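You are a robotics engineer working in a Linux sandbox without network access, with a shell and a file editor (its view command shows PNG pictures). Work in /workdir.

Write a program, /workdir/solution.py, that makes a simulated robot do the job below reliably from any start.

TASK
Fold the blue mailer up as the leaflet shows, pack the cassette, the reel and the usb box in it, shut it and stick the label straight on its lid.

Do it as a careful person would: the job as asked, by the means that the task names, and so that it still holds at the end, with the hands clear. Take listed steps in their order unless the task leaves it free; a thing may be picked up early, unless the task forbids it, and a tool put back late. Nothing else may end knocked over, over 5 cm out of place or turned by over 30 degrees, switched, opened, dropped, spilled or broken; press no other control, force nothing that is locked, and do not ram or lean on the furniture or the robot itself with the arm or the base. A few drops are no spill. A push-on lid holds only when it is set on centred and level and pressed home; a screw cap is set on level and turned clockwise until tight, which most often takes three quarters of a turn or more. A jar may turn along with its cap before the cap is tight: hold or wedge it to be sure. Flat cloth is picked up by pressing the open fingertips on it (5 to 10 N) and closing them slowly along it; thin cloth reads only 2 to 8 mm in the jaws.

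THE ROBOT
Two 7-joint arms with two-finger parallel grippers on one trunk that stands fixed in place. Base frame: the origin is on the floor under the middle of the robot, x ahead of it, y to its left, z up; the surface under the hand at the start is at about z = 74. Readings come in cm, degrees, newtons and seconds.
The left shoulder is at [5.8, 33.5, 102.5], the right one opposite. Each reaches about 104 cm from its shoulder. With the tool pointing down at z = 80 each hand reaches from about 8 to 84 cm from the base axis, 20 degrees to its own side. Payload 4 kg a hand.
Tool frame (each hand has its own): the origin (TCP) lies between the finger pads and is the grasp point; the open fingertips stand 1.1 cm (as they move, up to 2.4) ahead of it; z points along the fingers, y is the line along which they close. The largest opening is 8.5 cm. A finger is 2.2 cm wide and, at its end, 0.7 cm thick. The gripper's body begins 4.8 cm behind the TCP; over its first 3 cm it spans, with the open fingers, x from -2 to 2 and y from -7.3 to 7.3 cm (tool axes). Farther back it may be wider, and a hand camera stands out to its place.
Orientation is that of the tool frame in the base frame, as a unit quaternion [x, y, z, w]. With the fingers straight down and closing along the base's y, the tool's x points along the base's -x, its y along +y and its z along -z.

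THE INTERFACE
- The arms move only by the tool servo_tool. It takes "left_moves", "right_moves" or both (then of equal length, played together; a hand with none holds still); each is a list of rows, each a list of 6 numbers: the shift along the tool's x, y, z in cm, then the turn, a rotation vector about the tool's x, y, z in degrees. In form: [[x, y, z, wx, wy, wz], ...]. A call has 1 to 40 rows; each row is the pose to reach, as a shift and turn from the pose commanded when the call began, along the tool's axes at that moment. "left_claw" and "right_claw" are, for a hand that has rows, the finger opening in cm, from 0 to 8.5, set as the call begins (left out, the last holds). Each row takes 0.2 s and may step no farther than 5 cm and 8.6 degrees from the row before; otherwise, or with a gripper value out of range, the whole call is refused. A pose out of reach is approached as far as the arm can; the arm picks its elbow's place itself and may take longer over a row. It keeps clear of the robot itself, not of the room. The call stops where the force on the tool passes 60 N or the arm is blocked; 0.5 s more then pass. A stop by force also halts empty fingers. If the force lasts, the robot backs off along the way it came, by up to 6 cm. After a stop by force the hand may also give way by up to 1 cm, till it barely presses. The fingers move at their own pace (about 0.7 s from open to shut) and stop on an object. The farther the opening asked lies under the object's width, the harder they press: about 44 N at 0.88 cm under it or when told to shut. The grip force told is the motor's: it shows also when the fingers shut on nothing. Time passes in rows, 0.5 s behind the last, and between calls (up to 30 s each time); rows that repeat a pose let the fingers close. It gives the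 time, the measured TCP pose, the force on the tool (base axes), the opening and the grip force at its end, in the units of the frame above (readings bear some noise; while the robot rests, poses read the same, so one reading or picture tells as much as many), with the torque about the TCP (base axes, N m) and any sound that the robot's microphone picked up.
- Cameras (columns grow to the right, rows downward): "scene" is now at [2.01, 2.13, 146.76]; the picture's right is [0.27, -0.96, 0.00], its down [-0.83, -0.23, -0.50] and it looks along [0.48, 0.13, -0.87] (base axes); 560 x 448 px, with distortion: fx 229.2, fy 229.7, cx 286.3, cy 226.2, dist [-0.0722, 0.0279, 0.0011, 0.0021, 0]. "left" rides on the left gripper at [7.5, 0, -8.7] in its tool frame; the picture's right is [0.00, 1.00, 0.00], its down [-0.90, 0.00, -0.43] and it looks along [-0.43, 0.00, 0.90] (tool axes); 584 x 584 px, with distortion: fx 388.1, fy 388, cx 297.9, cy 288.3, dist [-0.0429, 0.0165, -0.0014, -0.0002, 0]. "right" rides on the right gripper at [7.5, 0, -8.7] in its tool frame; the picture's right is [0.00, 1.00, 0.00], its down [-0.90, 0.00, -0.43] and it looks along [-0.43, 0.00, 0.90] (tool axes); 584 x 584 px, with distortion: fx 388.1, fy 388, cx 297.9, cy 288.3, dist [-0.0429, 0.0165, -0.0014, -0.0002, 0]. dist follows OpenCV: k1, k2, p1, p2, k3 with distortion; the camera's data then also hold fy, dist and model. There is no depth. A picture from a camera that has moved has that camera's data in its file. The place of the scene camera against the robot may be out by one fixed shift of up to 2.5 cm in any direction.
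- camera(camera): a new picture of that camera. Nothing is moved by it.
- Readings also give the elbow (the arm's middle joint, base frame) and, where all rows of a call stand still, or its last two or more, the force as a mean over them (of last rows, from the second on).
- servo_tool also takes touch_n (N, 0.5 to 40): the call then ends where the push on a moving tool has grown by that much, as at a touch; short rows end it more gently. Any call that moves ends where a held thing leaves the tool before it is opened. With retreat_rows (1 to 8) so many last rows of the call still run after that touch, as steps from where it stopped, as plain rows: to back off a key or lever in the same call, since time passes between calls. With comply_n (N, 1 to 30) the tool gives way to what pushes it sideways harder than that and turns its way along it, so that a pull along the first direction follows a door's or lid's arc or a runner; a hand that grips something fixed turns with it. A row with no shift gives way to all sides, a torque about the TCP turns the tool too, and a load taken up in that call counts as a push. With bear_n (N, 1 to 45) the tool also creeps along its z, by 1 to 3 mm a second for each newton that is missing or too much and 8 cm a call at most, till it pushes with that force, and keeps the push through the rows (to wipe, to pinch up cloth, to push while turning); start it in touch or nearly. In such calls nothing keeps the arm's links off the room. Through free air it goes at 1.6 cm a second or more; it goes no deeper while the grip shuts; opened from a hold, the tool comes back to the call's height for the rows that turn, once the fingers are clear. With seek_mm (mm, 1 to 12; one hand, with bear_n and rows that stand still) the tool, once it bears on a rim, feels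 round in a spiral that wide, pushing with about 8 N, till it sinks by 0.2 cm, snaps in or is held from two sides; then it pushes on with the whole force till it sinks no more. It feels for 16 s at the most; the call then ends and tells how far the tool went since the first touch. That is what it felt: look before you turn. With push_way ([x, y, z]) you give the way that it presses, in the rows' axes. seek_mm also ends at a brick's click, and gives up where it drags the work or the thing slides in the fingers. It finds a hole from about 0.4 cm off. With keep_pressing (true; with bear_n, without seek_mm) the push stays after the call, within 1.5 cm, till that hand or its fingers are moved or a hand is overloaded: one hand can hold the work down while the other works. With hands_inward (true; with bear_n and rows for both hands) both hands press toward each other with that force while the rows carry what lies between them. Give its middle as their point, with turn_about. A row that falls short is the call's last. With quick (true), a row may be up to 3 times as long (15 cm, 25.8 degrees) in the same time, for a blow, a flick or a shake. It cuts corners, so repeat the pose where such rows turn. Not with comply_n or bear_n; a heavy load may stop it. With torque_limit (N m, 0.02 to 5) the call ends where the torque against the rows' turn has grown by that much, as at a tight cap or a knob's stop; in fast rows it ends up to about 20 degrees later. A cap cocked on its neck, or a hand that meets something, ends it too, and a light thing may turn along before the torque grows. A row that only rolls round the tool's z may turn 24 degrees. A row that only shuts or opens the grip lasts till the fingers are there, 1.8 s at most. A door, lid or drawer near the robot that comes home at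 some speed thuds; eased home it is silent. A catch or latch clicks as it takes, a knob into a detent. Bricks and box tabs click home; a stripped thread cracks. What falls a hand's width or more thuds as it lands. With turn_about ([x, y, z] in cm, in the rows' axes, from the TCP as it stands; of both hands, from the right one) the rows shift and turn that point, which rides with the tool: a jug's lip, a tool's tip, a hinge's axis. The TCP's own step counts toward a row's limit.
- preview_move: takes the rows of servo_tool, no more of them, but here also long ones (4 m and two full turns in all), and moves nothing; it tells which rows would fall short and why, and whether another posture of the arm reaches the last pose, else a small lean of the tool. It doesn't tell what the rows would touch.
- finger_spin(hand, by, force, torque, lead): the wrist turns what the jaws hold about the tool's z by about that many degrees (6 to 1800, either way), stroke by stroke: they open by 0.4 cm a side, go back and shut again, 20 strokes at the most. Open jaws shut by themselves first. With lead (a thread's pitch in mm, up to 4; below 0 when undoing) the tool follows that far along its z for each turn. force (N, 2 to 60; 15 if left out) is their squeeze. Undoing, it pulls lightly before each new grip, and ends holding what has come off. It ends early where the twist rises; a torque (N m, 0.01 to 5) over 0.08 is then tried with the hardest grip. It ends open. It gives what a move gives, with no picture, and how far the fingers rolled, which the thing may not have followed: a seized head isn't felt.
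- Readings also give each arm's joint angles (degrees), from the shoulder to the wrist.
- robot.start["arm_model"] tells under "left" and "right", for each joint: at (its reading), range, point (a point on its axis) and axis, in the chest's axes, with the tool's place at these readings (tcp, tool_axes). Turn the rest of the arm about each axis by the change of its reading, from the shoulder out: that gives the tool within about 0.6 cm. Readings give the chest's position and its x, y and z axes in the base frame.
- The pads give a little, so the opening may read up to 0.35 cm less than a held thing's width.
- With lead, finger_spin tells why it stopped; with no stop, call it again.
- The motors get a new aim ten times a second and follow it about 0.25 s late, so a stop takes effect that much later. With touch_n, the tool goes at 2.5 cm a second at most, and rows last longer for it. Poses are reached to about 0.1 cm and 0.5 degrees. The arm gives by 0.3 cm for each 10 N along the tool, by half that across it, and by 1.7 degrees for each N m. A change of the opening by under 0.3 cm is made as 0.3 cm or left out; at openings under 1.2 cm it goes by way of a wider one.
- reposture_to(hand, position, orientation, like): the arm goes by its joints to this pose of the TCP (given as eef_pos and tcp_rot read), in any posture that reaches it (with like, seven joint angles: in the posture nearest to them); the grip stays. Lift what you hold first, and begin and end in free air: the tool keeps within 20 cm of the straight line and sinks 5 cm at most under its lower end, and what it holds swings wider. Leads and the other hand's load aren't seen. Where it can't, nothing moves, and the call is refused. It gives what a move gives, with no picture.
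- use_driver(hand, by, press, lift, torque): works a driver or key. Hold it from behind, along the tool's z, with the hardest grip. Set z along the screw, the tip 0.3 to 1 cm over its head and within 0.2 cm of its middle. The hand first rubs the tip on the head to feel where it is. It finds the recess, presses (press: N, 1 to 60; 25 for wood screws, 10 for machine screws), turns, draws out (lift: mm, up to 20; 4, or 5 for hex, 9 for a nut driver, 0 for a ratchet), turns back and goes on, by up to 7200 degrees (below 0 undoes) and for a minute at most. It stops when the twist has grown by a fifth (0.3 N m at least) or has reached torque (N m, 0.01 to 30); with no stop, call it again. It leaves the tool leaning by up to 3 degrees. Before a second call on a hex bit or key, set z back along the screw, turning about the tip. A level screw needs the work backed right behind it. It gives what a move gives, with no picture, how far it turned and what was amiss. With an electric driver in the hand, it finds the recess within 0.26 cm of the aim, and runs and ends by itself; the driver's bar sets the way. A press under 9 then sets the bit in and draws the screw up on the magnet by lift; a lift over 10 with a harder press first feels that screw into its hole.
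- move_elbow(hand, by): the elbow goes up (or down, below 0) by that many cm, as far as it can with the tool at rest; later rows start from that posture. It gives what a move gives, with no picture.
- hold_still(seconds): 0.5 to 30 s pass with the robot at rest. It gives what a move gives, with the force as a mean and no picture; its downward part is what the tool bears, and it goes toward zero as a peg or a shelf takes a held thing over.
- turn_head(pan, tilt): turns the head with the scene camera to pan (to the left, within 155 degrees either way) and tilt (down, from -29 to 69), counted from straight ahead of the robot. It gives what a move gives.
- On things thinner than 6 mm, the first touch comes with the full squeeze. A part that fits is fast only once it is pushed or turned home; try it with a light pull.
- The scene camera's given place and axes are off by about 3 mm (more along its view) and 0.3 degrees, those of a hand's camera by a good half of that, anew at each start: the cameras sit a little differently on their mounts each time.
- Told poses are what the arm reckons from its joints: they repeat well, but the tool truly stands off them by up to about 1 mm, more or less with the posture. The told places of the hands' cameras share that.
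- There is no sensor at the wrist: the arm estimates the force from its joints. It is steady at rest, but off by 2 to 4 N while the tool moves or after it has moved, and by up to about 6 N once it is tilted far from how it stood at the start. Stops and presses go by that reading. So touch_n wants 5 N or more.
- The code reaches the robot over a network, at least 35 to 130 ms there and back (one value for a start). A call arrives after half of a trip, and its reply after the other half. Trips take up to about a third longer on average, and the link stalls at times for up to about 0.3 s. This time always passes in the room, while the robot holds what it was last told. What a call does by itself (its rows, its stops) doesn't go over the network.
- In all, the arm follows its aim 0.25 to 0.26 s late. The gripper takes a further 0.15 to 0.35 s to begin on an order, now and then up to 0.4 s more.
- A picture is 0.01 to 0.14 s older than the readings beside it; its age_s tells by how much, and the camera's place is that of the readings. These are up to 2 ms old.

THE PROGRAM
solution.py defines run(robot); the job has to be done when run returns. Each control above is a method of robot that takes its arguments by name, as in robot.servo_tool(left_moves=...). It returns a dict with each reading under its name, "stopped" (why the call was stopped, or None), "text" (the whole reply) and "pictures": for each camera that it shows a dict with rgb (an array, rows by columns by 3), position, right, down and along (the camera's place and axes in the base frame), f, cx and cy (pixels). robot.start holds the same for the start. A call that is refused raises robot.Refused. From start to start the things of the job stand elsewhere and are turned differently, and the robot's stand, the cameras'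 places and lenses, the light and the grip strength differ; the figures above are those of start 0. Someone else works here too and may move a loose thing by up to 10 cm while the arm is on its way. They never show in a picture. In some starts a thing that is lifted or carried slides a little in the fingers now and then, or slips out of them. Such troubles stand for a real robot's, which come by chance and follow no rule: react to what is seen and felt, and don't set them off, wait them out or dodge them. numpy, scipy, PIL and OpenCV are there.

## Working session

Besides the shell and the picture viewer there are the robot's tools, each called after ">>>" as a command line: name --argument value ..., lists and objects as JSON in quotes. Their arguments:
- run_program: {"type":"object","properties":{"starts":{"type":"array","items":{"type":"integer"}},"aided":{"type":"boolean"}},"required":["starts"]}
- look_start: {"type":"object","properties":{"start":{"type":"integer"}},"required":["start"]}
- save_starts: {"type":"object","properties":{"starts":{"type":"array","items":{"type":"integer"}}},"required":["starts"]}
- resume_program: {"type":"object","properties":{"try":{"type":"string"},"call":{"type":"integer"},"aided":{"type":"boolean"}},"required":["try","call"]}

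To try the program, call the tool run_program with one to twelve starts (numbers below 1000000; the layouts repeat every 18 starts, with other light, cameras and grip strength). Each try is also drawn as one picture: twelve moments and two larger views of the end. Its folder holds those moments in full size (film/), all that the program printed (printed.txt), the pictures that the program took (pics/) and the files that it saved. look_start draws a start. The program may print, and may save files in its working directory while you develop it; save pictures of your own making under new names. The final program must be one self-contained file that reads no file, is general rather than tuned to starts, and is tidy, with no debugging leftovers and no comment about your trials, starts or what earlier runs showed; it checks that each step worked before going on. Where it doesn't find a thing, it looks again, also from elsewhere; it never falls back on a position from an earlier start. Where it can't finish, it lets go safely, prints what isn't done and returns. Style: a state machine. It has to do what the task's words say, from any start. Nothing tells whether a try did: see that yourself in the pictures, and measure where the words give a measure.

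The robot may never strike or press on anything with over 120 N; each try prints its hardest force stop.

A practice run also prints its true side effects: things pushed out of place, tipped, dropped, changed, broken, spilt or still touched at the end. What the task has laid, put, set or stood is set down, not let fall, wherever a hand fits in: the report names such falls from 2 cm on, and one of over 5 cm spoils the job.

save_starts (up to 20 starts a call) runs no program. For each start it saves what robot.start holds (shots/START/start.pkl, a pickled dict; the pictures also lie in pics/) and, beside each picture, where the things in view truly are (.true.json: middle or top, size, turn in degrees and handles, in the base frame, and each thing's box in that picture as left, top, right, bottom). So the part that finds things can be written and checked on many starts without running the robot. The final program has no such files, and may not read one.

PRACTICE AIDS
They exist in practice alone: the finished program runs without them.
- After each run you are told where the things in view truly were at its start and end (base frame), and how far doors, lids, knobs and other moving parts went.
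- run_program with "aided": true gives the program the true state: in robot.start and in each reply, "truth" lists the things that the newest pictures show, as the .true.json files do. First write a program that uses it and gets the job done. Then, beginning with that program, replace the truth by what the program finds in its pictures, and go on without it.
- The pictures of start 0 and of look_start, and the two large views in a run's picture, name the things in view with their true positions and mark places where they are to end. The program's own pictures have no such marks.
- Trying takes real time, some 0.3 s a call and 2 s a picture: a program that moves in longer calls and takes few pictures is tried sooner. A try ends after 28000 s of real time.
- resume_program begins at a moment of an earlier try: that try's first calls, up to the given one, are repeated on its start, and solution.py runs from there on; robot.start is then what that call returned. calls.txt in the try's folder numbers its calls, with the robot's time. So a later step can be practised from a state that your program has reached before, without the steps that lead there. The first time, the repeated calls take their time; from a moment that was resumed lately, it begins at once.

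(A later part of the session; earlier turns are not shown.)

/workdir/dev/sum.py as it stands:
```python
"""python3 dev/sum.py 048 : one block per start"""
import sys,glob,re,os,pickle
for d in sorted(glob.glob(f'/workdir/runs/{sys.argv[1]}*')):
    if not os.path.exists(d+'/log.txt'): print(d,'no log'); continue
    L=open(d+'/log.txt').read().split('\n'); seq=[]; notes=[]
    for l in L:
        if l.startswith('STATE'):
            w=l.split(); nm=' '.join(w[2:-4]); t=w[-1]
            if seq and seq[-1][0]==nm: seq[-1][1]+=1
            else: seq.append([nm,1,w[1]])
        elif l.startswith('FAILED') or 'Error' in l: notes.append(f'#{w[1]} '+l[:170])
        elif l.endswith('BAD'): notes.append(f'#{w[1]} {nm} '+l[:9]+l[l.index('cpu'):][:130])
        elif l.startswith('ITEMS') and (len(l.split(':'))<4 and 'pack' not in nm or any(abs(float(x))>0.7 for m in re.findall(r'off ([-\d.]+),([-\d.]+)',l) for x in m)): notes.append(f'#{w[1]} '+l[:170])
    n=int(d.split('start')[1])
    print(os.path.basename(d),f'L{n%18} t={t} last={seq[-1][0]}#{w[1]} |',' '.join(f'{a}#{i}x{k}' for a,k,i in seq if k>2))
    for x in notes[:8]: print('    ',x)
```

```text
truly, at the end (base frame, cm): blue mailer middle [46.7, -19.6, 74.1], turned -90.0 degrees; cassette middle [38.9, -42.5, 74.8], turned -180.0 degrees; blue mailer inside top [47.1, -19.6, 74.3], turned -90.0 degrees; reel middle [57.5, -41.0, 74.8], turned 33.0 degrees; usb box middle [73.8, -43.4, 74.8], turned -86.0 degrees; label middle [45.4, 32.8, 81.5], turned -98.0 degrees; pen pot middle [90.0, -35.0, 80.9], turned 90.0 degrees; blue mailer right lid wing middle [53.4, -30.2, 86.0], turned to 1.3 degrees (shut 90.0, open 0.0); label feeder middle [49.1, 32.2, 77.7], turned -98.0 degrees; blue mailer right outer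 wall middle [46.7, -28.9, 77.4], turned to 89.6 degrees (shut 90.0, open 0.0); leaflet middle [67.4, 36.6, 87.3], turned -89.0 degrees; blue mailer right wall top middle [46.7, -28.6, 80.6], turned to 92.4 degrees (shut 90.0, open 0.0); blue mailer right inner wall middle [46.7, -28.2, 77.4], turned to 86.9 degrees (shut 90.0, open 0.0); blue mailer back wall middle [52.3, -19.6, 77.4], turned to 90.7 degrees (shut 90.0, open 0.0); blue mailer lid middle [53.4, -19.6, 86.0], turned to -12.9 degrees (shut 90.0, open 0.0); blue mailer tuck flap middle [55.1, -19.5, 94.2], turned to 0.4 degrees (shut 90.0, open 0.0)
truly, parts that move: blue mailer left outer wall turns from 90 (shut) to 0 (open) degrees: -0 at the start, -0 to 90.4 on the way, 89.6 at the end; blue mailer left front ear turns from 90 (shut) to 0 (open) degrees: -0 at the start, -77.3 to 155.6 on the way, 89.5 at the end; blue mailer left wall top turns from 90 (shut) to 0 (open) degrees: 0 at the start, 0 to 97.9 on the way, 92.8 at the end; blue mailer front wall turns from 90 (shut) to 0 (open) degrees: 0 at the start, 0 to 160.8 on the way, 91 at the end; blue mailer right lid wing turns from 90 (shut) to 0 (open) degrees: 0 at the start, 0 to 1.5 on the way, 1.3 at the end; blue mailer left inner wall turns from 90 (shut) to 0 (open) degrees: 0 at the start, 0 to 109.6 on the way, 86.5 at the end; blue mailer left back ear turns from 90 (shut) to 0 (open) degrees: 0 at the start, -78 to 152.6 on the way, 89.5 at the end; blue mailer right back ear turns from 90 (shut) to 0 (open) degrees: 0 at the start, -78 to 149.5 on the way, 89.5 at the end
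Trying to clear the items away and turn the blank square to the robot: the fingers did not get the usb box
Trying to pack the cassette, the reel and the usb box: the right hand was stopped: stopped in row 2 (right hand): the force on the tool changed by as much as was asked; the commanded pose now lies on the row's line, as far along as the tool got
Trying to pack the cassette, the reel and the usb box: the right hand was stopped: stopped in row 2 (right hand): the force on the tool changed by as much as was asked; the commanded pose now lies on the row's line, as far along as the tool got
Trying to pack the cassette, the reel and the usb box: the right hand was stopped: stopped in row 3 (right hand): the force on the tool changed by as much as was asked; the commanded pose now lies on the row's line, as far along as the tool got
Trying to pack the cassette, the reel and the usb box: the right hand was stopped: stopped in row 2 (right hand): the force on the tool changed by as much as was asked; the commanded pose now lies on the row's line, as far along as the tool got
Trying to pack the cassette, the reel and the usb box: the right hand was stopped: stopped in row 2 (right hand): the force on the tool changed by as much as was asked; the commanded pose now lies on the row's line, as far along as the tool got
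the right hand was stopped: stopped in row 2 (right hand): the force on the tool changed by as much as was asked; the commanded pose now lies on the row's line, as far along as the tool got

start 106: the program ran to its end; ended at 927 s after 437 calls; force stops 0; side effects: none; picture: runs/069_start106/film.png
truly, at the start (base frame, cm): blue mailer middle [50.7, 6.7, 74.2], turned -157.0 degrees; cassette middle [45.8, -29.1, 74.8], turned 154.0 degrees; blue mailer inside top [50.9, 6.3, 74.3], turned -157.0 degrees; reel middle [59.2, -32.9, 74.8], turned -157.0 degrees; usb box middle [70.4, -24.0, 74.8], turned -135.0 degrees; label middle [35.7, 29.3, 81.5], turned -102.0 degrees; blue mailer front wall middle [47.2, 14.8, 74.2], turned to -0.0 degrees (shut 90.0, open 0.0); blue mailer left front ear middle [57.8, 19.3, 74.2], turned to -0.0 degrees (shut 90.0, open 0.0); label feeder middle [39.4, 28.6, 77.7], turned -102.0 degrees; blue mailer left outer wall middle [62.3, 11.7, 74.2], turned to 0.0 degrees (shut 90.0, open 0.0); blue mailer left wall top middle [65.6, 13.1, 74.2], turned to -0.0 degrees (shut 90.0, open 0.0); blue mailer right front ear middle [36.7, 10.2, 74.2], turned to -0.0 degrees (shut 90.0, open 0.0); blue mailer left inner wall middle [68.8, 14.5, 74.2], turned to -0.0 degrees (shut 90.0, open 0.0); blue mailer right lid wing middle [48.0, -13.7, 74.2], turned to -0.0 degrees (shut 90.0, open 0.0); blue mailer back wall middle [54.2, -1.5, 74.2], turned to -0.0 degrees (shut 90.0, open 0.0); blue mailer left back ear middle [64.7, 3.2, 74.2], turned to -0.0 degrees (shut 90.0, open 0.0)
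truly, at the end (base frame, cm): blue mailer middle [46.0, -13.5, 74.1], turned -88.0 degrees; label middle [46.3, -15.6, 80.6], turned -87.0 degrees; blue mailer right wall top middle [46.3, -22.5, 80.7], turned to 82.6 degrees (shut 90.0, open 0.0); label feeder middle [39.4, 28.6, 77.7], turned -102.0 degrees; blue mailer right outer wall middle [46.3, -22.9, 77.4], turned to 89.6 degrees (shut 90.0, open 0.0); blue mailer right lid wing middle [46.4, -21.2, 78.1], turned to 101.7 degrees (shut 90.0, open 0.0); blue mailer right inner wall middle [46.3, -22.1, 77.5], turned to 96.7 degrees (shut 90.0, open 0.0); blue mailer right front ear middle [43.2, -22.6, 77.3], turned to 89.5 degrees (shut 90.0, open 0.0); leaflet middle [66.6, 45.7, 87.3], turned -92.0 degrees; blue mailer lid middle [46.1, -13.5, 80.4], turned to 91.5 degrees (shut 90.0, open 0.0); blue mailer front wall middle [40.3, -13.7, 77.4], turned to 89.4 degrees (shut 90.0, open 0.0); blue mailer tuck flap middle [40.6, -13.7, 77.3], turned to 88.1 degrees (shut 90.0, open 0.0); blue mailer back wall middle [51.6, -13.3, 77.4], turned to 90.9 degrees (shut 90.0, open 0.0); blue mailer left wall top middle [45.7, -4.5, 80.7], turned to 88.8 degrees (shut 90.0, open 0.0); blue mailer left lid wing middle [45.9, -5.8, 78.1], turned to 101.9 degrees (shut 90.0, open 0.0); blue mailer left inner wall middle [45.7, -4.9, 77.5], turned to 90.6 degrees (shut 90.0, open 0.0)
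truly, parts that move: blue mailer front wall turns from 90 (shut) to 0 (open) degrees: -0 at the start, -0 to 160.8 on the way, 89.4 at the end; blue mailer left front ear turns from 90 (shut) to 0 (open) degrees: -0 at the start, -77 to 151.7 on the way, 89.5 at the end; blue mailer left outer wall turns from 90 (shut) to 0 (open) degrees: 0 at the start, 0 to 90.4 on the way, 89.6 at the end; blue mailer left wall top turns from 90 (shut) to 0 (open) degrees: -0 at the start, -0 to 98.5 on the way, 88.8 at the end; blue mailer right front ear turns from 90 (shut) to 0 (open) degrees: -0 at the start, -77 to 153.4 on the way, 89.5 at the end; blue mailer left inner wall turns from 90 (shut) to 0 (open) degrees: -0 at the start, -0 to 110 on the way, 90.6 at the end; blue mailer right lid wing turns from 90 (shut) to 0 (open) degrees: -0 at the start, -0 to 172 on the way, 101.7 at the end; blue mailer back wall turns from 90 (shut) to 0 (open) degrees: -0 at the start, -0 to 160.9 on the way, 90.9 at the end
```

```bash
cd /workdir; ls; ls src src/dev; wc -l src/*.py; cd src; python3 dev/sum.py 069 2>&1 | head -80
```

```text
__pycache__
dev
pics
runs
shots
solution.py
src
src_047
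src_061
src_067
src_069
start0
src:
a_base.py
b_hands.py
c_mailer.py
d_sight.py
dev.sh
e_table.py
f_plan.py
fake.py
fake2.py
g_body.py
h_job.py
mk.sh
old
p1.py
sub.py
x_dev.py
x_hook.py
x_opt.py
   137 src/a_base.py
   158 src/b_hands.py
    93 src/c_mailer.py
   242 src/d_sight.py
   180 src/e_table.py
   167 src/f_plan.py
   113 src/fake.py
    75 src/fake2.py
   234 src/g_body.py
   606 src/h_job.py
    13 src/p1.py
     7 src/sub.py
    45 src/x_dev.py
   105 src/x_hook.py
     1 src/x_opt.py
  2176 total
python3.13: can't open file '/workdir/src/dev/sum.py': [Errno 2] No such file or directoryls: cannot access 'src/dev': No such file or directory
```

```bash
cd /workdir; ls dev; python3 dev/sum.py 069 2>&1 | cut -c1-260 | head -80
```

```text
cal.pkl
clear1.py
clear2.py
e1.py
e2.py
e3.py
e4.py
e5.py
e6.py
e7.py
ear1.py
geo.py
kin.py
lab1.py
lab2.py
layouts.pkl
lib0.py
libx.py
llib.py
look1.py
look2.py
ortho.py
pk1.py
pk10.py
pk11.py
pk2.py
pk3.py
pk4.py
pk5.py
pk6.py
pk7.py
pk8.py
pk9.py
plan1.py
rl.py
roll1.py
sheet.py
shot1.py
shot2.py
show.py
spot1.py
spot2.py
sum.py
topview.py
v1.py
v2.py
v3.py
v4.py
v5.py
vlib.py
069_start100 L10 t=946 last=finish#55 | arrange#1x7 pack#39x5
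069_start103 L13 t=902 last=finish#54 | arrange#1x6 pack#38x5
069_start105 L15 t=810 last=pack#55 | arrange#1x4
     #4 FAILED the fingers did not get the usb box
     #40 FAILED the right hand was stopped: stopped in row 2 (right hand): the force on the tool changed by as much as was asked; the commanded pose now lies on the row's line, as
     #43 FAILED the right hand was stopped: stopped in row 2 (right hand): the force on the tool changed by as much as was asked; the commanded pose now lies on the row's line, as
     #46 FAILED the right hand was stopped: stopped in row 3 (right hand): the force on the tool changed by as much as was asked; the commanded pose now lies on the row's line, as
     #49 FAILED the right hand was stopped: stopped in row 2 (right hand): the force on the tool changed by as much as was asked; the commanded pose now lies on the row's line, as
     #52 FAILED the right hand was stopped: stopped in row 2 (right hand): the force on the tool changed by as much as was asked; the commanded pose now lies on the row's line, as
     #55 FAILED the right hand was stopped: stopped in row 2 (right hand): the force on the tool changed by as much as was asked; the commanded pose now lies on the row's line, as
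069_start106 L16 t=913 last=finish#54 | arrange#1x6 pack#38x5
069_start72 L0 t=1007 last=finish#60 | arrange#1x6 pack#41x3 pack#45x4
     #39 FAILED the usb box slipped out of the fingers
     #43 FAILED the right hand was stopped: stopped in row 4 (right hand): the held thing left the tool; the commanded pose is now the measured one
069_start73 L1 t=1183 last=lay_label#67 | arrange#1x7 open_up#8x3 pack#40x3 pack#44x4
     #42 FAILED the right hand was stopped: stopped in row 5 (right hand): the held thing left the tool; the commanded pose is now the measured one
     #54 shut LOOK 422 cpu2.9  || off 0.11,0.04,0.0 tuck-19 BAD
     #57 FAILED the label is not seen on the lid
     #58 recover LOOK 457 cpu0.5  || off 0.11,0.03,-0.1 tuck-19 BAD
     #59 FAILED the label is not seen on the lid
     #60 recover LOOK 478 cpu0.5  || off 0.12,0.05,-0.0 tuck-19 BAD
     #61 FAILED the label is not seen on the lid
     #62 recover LOOK 500 cpu0.5  || off 0.12,0.02,0.1 tuck-19 BAD
069_start76 L4 t=985 last=finish#57 | arrange#1x6 pack#38x3 pack#42x4
     #40 FAILED the right hand was stopped: stopped in row 13 (right hand): the held thing left the tool; the commanded pose is now the measured one
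069_start84 L12 t=898 last=finish#53 | arrange#1x6 pack#37x5
     #48 shut LOOK 358 cpu3.0  || off -0.05,0.15,0.0 tuck-21 BAD
     #51 lay_label LOOK 385 cpu0.5  || off -0.09,0.15,0.3 tuck-21 BAD
     #52 rub_label LOOK 409 cpu1.4  || off -0.07,0.16,0.1 tuck-21 BAD
069_start89 L17 t=927 last=finish#56 | arrange#1x7 raise_side right#26x3 pack#40x5
069_start92 L2 t=1081 last=lay_label#65 | arrange#4x6 pack#41x5
     #2 FAILED the fingers did not get the reel
     #55 FAILED the label is not seen on the lid
     #57 FAILED the label is not seen on the lid
     #59 FAILED the label is not seen on the lid
     #61 FAILED the label is not seen on the lid
     #63 FAILED the label is not seen on the lid
     #65 FAILED the label is not seen on the lid
069_start97 L7 t=1042 last=lay_label#64 | arrange#1x6 pack#38x5
     #52 FAILED the label is not seen on the lid
     #54 FAILED the label is not seen on the lid
     #56 FAILED the label is not seen on the lid
     #58 FAILED the label is not seen on the lid
     #60 FAILED the label is not seen on the lid
     #62 FAILED the label is not seen on the lid
     #64 FAILED the label is not seen on the lid
069_start98 L8 t=471 last=clear_way#27 | arrange#1x8 back_wall#11x3
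     #13 FAILED the right hand was stopped: stopped in row 1 (right hand): the force on the tool passed its limit at 67 N (the readings are from after the stop); the commanded pos
     #16 FAILED the right hand was stopped: stopped in row 1 (right hand): the force on the tool passed its limit at 64 N (the readings are from after the stop); the commanded pos
     #19 FAILED the right hand was stopped: stopped in row 1 (right hand): the force on the tool passed its limit at 66 N (the readings are from after the stop); the commanded pos
     #22 FAILED the right hand was stopped: stopped in row 1 (right hand): the force on the tool passed its limit at 67 N (the readings are from after the stop); the commanded pos
     #25 FAILED the right hand was stopped: stopped in row 1 (right hand): the force on the tool passed its limit at 65 N (the readings are from after the stop); the commanded pos
```

```bash
cd /workdir/src; cat a_base.py b_hands.py c_mailer.py
```

```text
import math
import re
from collections import Counter
from contextlib import suppress

import numpy as np
import cv2
from scipy.spatial.transform import Rotation as Rot

TABLE = 74.0
SIDE = {'left': -1, 'right': 1}
CAM_AT = np.array([7.5, 0, -8.7])
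CAM_AXES = np.array([[0, 1, 0], [-0.9023, 0, -0.4311], [-0.4311, 0, 0.9023]]).T
UP = np.array([0, 0, 1.0])
JOINT_STIFFNESS = np.array([115e3] * 4 + [60e3] * 3)
TOOL_GIVE = np.diag([0.015, 0.015, 0.03])


class Failed(Exception):
    """A step that did not work."""


def vec(*v):
    return np.array(v, float)


def unit(v):
    v = np.asarray(v, float)
    return v / np.linalg.norm(v)


def wrap(a, about=0.0, period=360.0):
    return (a - about + period / 2) % period - period / 2 + about


def turn(axis, deg):
    return cv2.Rodrigues(np.asarray(axis, float) * math.radians(deg))[0]


def heading(deg):
    return vec(math.cos(math.radians(deg)), math.sin(math.radians(deg)), 0)


def tool(lean_x, lean_y, camera):
    """Tool axes: the wrist leans toward +x and +y by these degrees, the camera stands at that heading."""
    return turn((-lean_y, lean_x, 0), 1) @ turn(UP, camera) @ np.diag([1.0, -1, -1])


def facing(way, camera):
    """Tool axes with the fingers along this way and the camera on that side."""
    z = unit(way)
    x = unit(camera - (camera @ z) * z)
    return np.array([x, np.cross(z, x), z]).T


def untool(R, hand):
    """The arguments of tool() for these axes, with the heading in the range that this wrist can turn through."""
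    up = -R[:, 2]
    size = math.hypot(up[0], up[1])
    lean = up[:2] / max(size, 1e-9) * math.degrees(math.atan2(size, up[2]))
    x = turn((-lean[1], lean[0], 0), -1) @ R[:, 0]
    return vec(*lean, wrap(math.degrees(math.atan2(x[1], x[0])), 60 * SIDE[hand]))


def tip_length(opening):
    """How far the fingertips stand ahead of the TCP."""
    return math.sqrt(5.715 ** 2 - (opening / 2 - 0.53) ** 2) - 3.3


def corner(R, way, opening=0.0):
    """The point of the fingertips, in tool axes, that lies farthest along a direction."""
    d = np.clip(8 * R.T @ way, -1, 1)
    return vec(1.1 * d[0], (opening / 2 + 0.7) * d[1], tip_length(opening))


def ramp(x, xs, ys):
    return float(np.interp(x, xs, ys))


def other(hand):
    return 'left' if hand == 'right' else 'right'


def gripper_balls(pose, opening):
    """Balls (x, y, z, radius) that cover a gripper with its camera, some 0.6 cm too large."""
    w = opening / 2
    finger = (w + 0.4, 1.4, 1.4), (w + 0.5, -0.3, 1.6), (w + 1.3, -2.4, 2.2), (w / 2 + 2.8, -4.6, 2.6), (3.8 + 0.28 * w, -7.4, 3)
    shape = np.array([(0, s * y, z, r) for s in (-1, 1) for y, z, r in finger] + [(0, 0, z, 4.8) for z in range(-9, -30, -4)]
                     + [(8.3, 0, -9.7, 2.8), (5, 2, -15, 4), (5, -2, -15, 4)])
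    return np.c_[shape[:, :3] @ pose[1].T + pose[0], shape[:, 3]]


def arm_span(hand, pose):
    """From the wrist's centre to the shoulder, with the tool at this pose."""
    return vec(5.8, -33.5 * SIDE[hand], 102.5) - pose[0] + 31 * pose[1][:, 2]


def twist(hand, span, camera):
    """How far the camera's heading lies from the way that the arm points, toward the end of the wrist's range at 180."""
    return SIDE[hand] * (camera - np.degrees(np.arctan2(-span[1], -span[0])))


def steepness(span):
    """How steeply the upper arm has to rise, with the elbow up. Near upright the shoulder's joints wind up."""
    size = np.linalg.norm(span)
    return math.degrees(math.acos(min(1, (size ** 2 + 778) / (84 * size))) - math.asin(span[2] / size))


def in_reach(hand, pose):
    """The pose, leaning about its fingertips by as little as the arm needs to get there."""
    p, R = pose
    tip = p + 2 * R[:, 2]
    for _ in range(120):
        span = arm_span(hand, (p, R))
        size = np.linalg.norm(span)
        if 25.5 < size < 72.2 and steepness(span) < 80:
            break
        R = turn(unit(np.cross(span, R[:, 2])), math.copysign(0.3, size - 65)) @ R
        p = tip - 2 * R[:, 2]
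    return p, R


def viewing(hand, target, distance, lean, camera):
    """A pose in reach in which the hand's camera has the target in the part of its picture that the fingers leave free."""
    lean, camera = vec(*lean), wrap(camera, 60 * SIDE[hand])
    for _ in range(80):
        R = tool(*lean, camera)
        p = target - R @ (CAM_AT + distance * vec(-0.26, 0, 0.966))
        span = arm_span(hand, (p, R))
        size = np.linalg.norm(span)
        if not 30 < size < 69 or steepness(span) > 76:
            lean += unit(span[:2]) * np.sign(size - 65)
        elif twist(hand, span, camera) > 165:
            camera -= 2 * SIDE[hand]
        else:
            break
    return p, R


class Hands:
    """Moves the arms along poses (position, axes) given in the base frame."""

    def __init__(self, robot):
        self.robot = robot
        self.last = dict(robot.start)
        self.aim = {h: self.pose(h) for h in SIDE}
        self.claw = {h: self.opening(h) for h in SIDE}
        self.carrying, self.heard = False, ''

    def pose(self, hand):
        return vec(*self.last[hand + '_eef_pos']), Rot.from_quat(self.last[hand + '_tcp_rot']).as_matrix()

    def force(self, hand):
        return vec(*self.last[hand + '_wrist_force'])

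    def opening(self, hand):
        return self.last[hand + '_gripper_width']

    def grips(self, hand):
        """Whether something keeps the fingers from closing as far as they were told."""
        return self.opening(hand) > self.claw[hand] + 0.15

    def lag(self, hand):
        return self.pose(hand)[0] - self.aim[hand][0]

    def softness(self, hand):
        """The matrix that takes a force on the fingertips to how far they give."""
        model = self.robot.start['arm_model'][hand]
        R, t, points, axes = np.eye(3), np.zeros(3), [], []
        for now, then, point, axis in zip(self.last[hand + '_joint angles'], model['at'], model['point'], model['axis']):
            points.append(R @ point + t)
            axes.append(R @ axis)
            E = turn(unit(axis), now - then)
            R, t = R @ E, t + R @ (point - E @ point)
        J = np.cross(axes, R @ model['tcp'] + t - np.array(points)).T
        axes = self.aim[hand][1]
        return J @ np.diag(1 / JOINT_STIFFNESS) @ J.T + axes @ TOOL_GIVE @ axes.T

    def load(self, hand):
        """The force on the tool, told from how far it stands off its aim."""
        return np.linalg.solve(self.softness(hand), self.lag(hand))

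    def pushing(self, hand, pose, force):
        """The aim that makes the tool, stopped at this pose, push with this force."""
        return pose[0] + self.softness(hand) @ force, pose[1]

    def rows(self, hand, poses, step):
        """Steps through the poses, turning by lean and heading so that the wrist keeps within its range."""
        out = [self.aim[hand]]
        for p1, R1 in poses:
            (p0, R0), n = out[-1], 1
            a0, a1 = untool(R0, hand), untool(R1, hand)
            while True:
                leg = out[-1:] + [in_reach(hand, (p0 + (p1 - p0) * k / n, tool(*(a0 + (a1 - a0) * k / n)))) for k in range(1, n + 1)]
                worst = max(max(np.linalg.norm(q - p) / min(step, 4.8), np.linalg.norm(cv2.Rodrigues(R.T @ S)[0]) / 0.14) for (p, R), (q, S) in zip(leg, leg[1:]))
                if worst < 1.001 and n >= abs(a1[2] - a0[2]) / 8 or n > 150:
                    break
                n = max(n + 1, math.ceil(n * min(worst, 3) - 0.01))
            out += leg[1:]
        return out[1:]

    def move(self, paths, claws=None, step=4.0, rest=0, retry=True, **how):
        """Runs each hand through its poses; returns why it stopped early, or None."""
        rows = {h: self.rows(h, poses, step) for h, poses in paths.items()}
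        n = max(map(len, rows.values())) + rest
        rows = {h: r + r[-1:] * (n - len(r)) for h, r in rows.items()}
        claws = {h: float(w) for h, w in (claws or {}).items() if w is not None}
        self.claw.update(claws)
        while n:
            size = min(n, 40)
            for h, r in rows.items():
                for k in range(1, size):
                    if np.trace(self.aim[h][1].T @ r[k][1]) < -0.8:
                        size = k
                        break
            args = {}
            for h, r in rows.items():
                p0, R0 = self.aim[h]
                args[h + '_moves'] = [[*map(float, R0.T @ (p - p0)), *map(float, Rot.from_matrix(R0.T @ R).as_rotvec(degrees=True))]
                                      for p, R in r[:size]]
            self.last.update(self.robot.servo_tool(**args, **{h + '_claw': w for h, w in claws.items()}, **how))
            self.heard += ' '.join(re.findall('heard.*', self.last['text']))
            why = self.last['stopped'] or ('out of reach' if 'out of reach' in self.last['text'] else None)
            if why:
                slid = not self.carrying and re.search(r'row (\d+).*held thing left', why)
                cramped = retry and re.search(r"row (\d+): the arm would meet the robot's body", self.last['text'])
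                for h in rows if cramped else ():
                    self.last.update(self.robot.move_elbow(hand=h, by=20))
                aims, self.aim = self.aim, {h: self.pose(h) for h in SIDE}
                if not (slid or cramped):
                    return why
                left = {h: rows[h][int((slid or cramped)[1]) - 1:] if h in rows else [aims[h]] for h in SIDE}
                return self.move(left, step=step, retry=not cramped, **how)
            for h in rows:
                self.aim[h], rows[h] = rows[h][size - 1], rows[h][size:]
            n, claws = n - size, {}
        return None

    def go(self, hand, *poses, claw=None, **how):
        why = self.move({hand: poses}, {hand: claw}, **how)
        if why:
            raise Failed(f'the {hand} hand was stopped: {why}')

    def both(self, left, right, claws=(None, None), **how):
        why = self.move({'left': left, 'right': right}, dict(zip(SIDE, claws)), **how)
        if why:
            raise Failed(f'the hands were stopped: {why}')

    def press(self, hand, pose, way, force):
        """Pushes on what the fingertips meet at about this pose, feeding on till the force is there. Returns where they stand."""
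        p, R = self.pushing(hand, pose, force * way)
        for _ in range(4):
            self.go(hand, (p, R), step=0.7, rest=1)
            short = force + self.load(hand) @ way
            if short < 2:
                break
            p, R = self.pushing(hand, (p, R), (short + 1) * way)
        return self.pose(hand)[0]

    def settle(self):
        """With the hands at rest in free air: takes them to be aimed where they stand."""
        self.aim = {h: self.pose(h) if np.linalg.norm(self.lag(h)) > 0.25 else self.aim[h] for h in SIDE}

    def wound(self, hand):
        shoulder, lift = self.last[hand + '_joint angles'][:2]
        return abs(shoulder) > 110 or lift < -15

    def raised(self, hand, height):
        """The present aim, moved straight up to at least this height over the table."""
        p, R = self.aim[hand]
        return vec(p[0], p[1], max(p[2], TABLE + height)), R

    def reposture(self, hand, pose, joints):
        """Takes the arm to a pose, by its joints if they stand far from these and there is such a way."""
        if abs(vec(*self.last[hand + '_joint angles']) - joints).max() > 60:
            with suppress(self.robot.Refused):
                self.last.update(self.robot.reposture_to(hand=hand, position=pose[0].tolist(), orientation=Rot.from_matrix(pose[1]).as_quat().tolist(), like=joints))
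                self.aim[hand] = self.pose(hand)
        self.go(hand, pose)

    def turn_head(self, pan):
        self.last.update(self.robot.turn_head(pan=pan, tilt=58))

    def wait(self, seconds):
        self.last.update(self.robot.hold_still(seconds=seconds))

    def balls(self, hand):
        """Balls (x, y, z, radius) that cover the gripper and the arm."""
        p, R = self.pose(hand)
        arm = np.linspace(p - 31 * R[:, 2], vec(*self.last[hand + '_elbow']), 9)
        return np.vstack([gripper_balls((p, R), self.opening(hand)), np.c_[arm, np.full(9, 7.0)]])

    def picture(self, camera):
        self.last.update(self.robot.camera(camera=camera))
        return self.last['pictures'][camera]


CARD = 0.3


def mailer_panels():
    """The blank as name: (parent, point on the crease, its axis, outline). X runs along the box, Y toward the lid."""
    def strip(x, y0, y1):
        return [(-x, y0), (x, y0), (x, y1), (-x, y1)]
    tuck = [(7.8, 23.06), (7.8, 26.6), (7.5, 27.75), (6.65, 28.6), (5.5, 28.9)]
    panels = {'base': (None, (0, 5.65), (-1, 0), strip(9.32, -5.65, 5.65)),
              'front': ('base', (0, -5.65), (-1, 0), strip(9.1, -12.12, -5.65)),
              'back': ('base', (0, 5.65), (1, 0), strip(9.1, 5.65, 12.14)),
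              'lid': ('back', (0, 12.14), (1, 0), strip(8.18, 12.14, 23.06)),
              'tuck': ('lid', (0, 23.06), (1, 0), tuck + [(-x, y) for x, y in tuck[::-1]])}
    ear = [(9.0, 6.0), (14.2, 6.0), (14.2, 10.35), (11.7, 11.75), (9.0, 11.9)]
    sides = {'outer': ('base', [(9.32, -5.8), (15.83, -5.8), (15.83, 5.8), (9.32, 5.8)]),
             'top': ('outer', [(15.83, -5.35), (16.5, -5.35), (16.5, 5.35), (15.83, 5.35)]),
             'inner': ('top', [(16.5, -5.33), (22.7, -5.05), (22.7, 5.05), (16.5, 5.33)]),
             'back ear': ('back', ear),
             'front ear': ('front', [(x, -y) for x, y in ear]),
             'wing': ('lid', [(8.18, 12.3), (9.6, 12.7), (11.0, 13.65), (12.4, 15.1), (13.75, 17.05), (13.75, 20.4), (8.18, 22.35)])}
    for hand, s in SIDE.items():
        for name, (parent, outline) in sides.items():
            panels[f'{hand} {name}'] = (f'{hand} {parent}' if parent in sides else parent, (s * outline[0][0], 0), (0, -s),
                                        [(s * x, y) for x, y in outline])
    return {name: (parent, vec(*at, CARD / 2), vec(*axis, 0), np.array(outline, float))
            for name, (parent, at, axis, outline) in panels.items()}


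PANELS = mailer_panels()


class Mailer:
    """Where the mailer lies and how far each crease is folded."""

    def __init__(self, x, y, yaw, folds=None):
        self.x, self.y, self.yaw = x, y, yaw
        self.folds = {name: 0.0 for name in PANELS}
        self.folds.update(folds or {})
        self.known = None

    def folded(self, folds):
        return Mailer(self.x, self.y, self.yaw, {**self.folds, **folds})

    def frames(self):
        """For each panel, the axes and origin that take a point of the flat blank to where the panel now has it."""
        if self.known is None:
            done = {None: (turn(UP, self.yaw), vec(self.x, self.y, TABLE))}
            for name, (parent, at, axis, _) in PANELS.items():
                (R0, t0), R = done[parent], turn(axis, self.folds[name])
                done[name] = R0 @ R, t0 + R0 @ (at - R @ at)
            self.known = tuple(map(np.array, zip(*list(done.values())[1:])))
        return self.known

    def frame(self, panel='base'):
        return tuple(part[list(PANELS).index(panel)] for part in self.frames())

    def point(self, x, y, z=0.0, panel='base'):
        R, t = self.frame(panel)
        return R @ vec(x, y, z) + t

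    def tool(self, lean_x, lean_y, camera=-90):
        return turn(UP, self.yaw) @ tool(lean_x, lean_y, camera)

    def tip_at(self, x, y, z, R, opening=0.0):
        """The pose with the lowest point of the fingertips at this place of the mailer's frame."""
        return self.point(x, y, z) - R @ corner(R, -UP, opening), R

    def way(self, x, y, z=0.0):
        return turn(UP, self.yaw) @ vec(x, y, z)

    def face_push(self, panel, x, y, R, gap=0.0, tip=None):
        """The pose in which the fingertips touch the panel's outer face at this point of the blank."""
        if tip is None:
            tip = corner(R, self.frame(panel)[0][:, 2])
        return self.point(x, y, -gap, panel) - R @ tip, R

    def edge_push(self, panel, x, y, along, R, overlap, gap=0.0, opening=0.0):
        """The pose in which the panel's edge lies on the side of the shut fingers, this far up from their tips.

        Where the tips would then pass through the panel, they touch its face instead."""
        P = self.frame(panel)[0]
        edge, inward, z = self.point(x, y, 0, panel), P[:, 2], R[:, 2]
        outward = P @ vec(along[1], -along[0], 0)
        toward = unit(np.cross(P @ vec(*along, 0), z))
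        toward *= np.sign(toward @ (inward - outward))
        depth = z @ inward
        if depth > 0:
            z, toward = unit(z - depth * inward), inward
        p = edge + overlap * z - gap * toward - R @ corner(R, toward, opening)
        sunk = TABLE - 0.05 - (p + R @ corner(R, -UP, opening))[2]
        return p + max(sunk, 0) / R[2, 2] * R[:, 2], R
```

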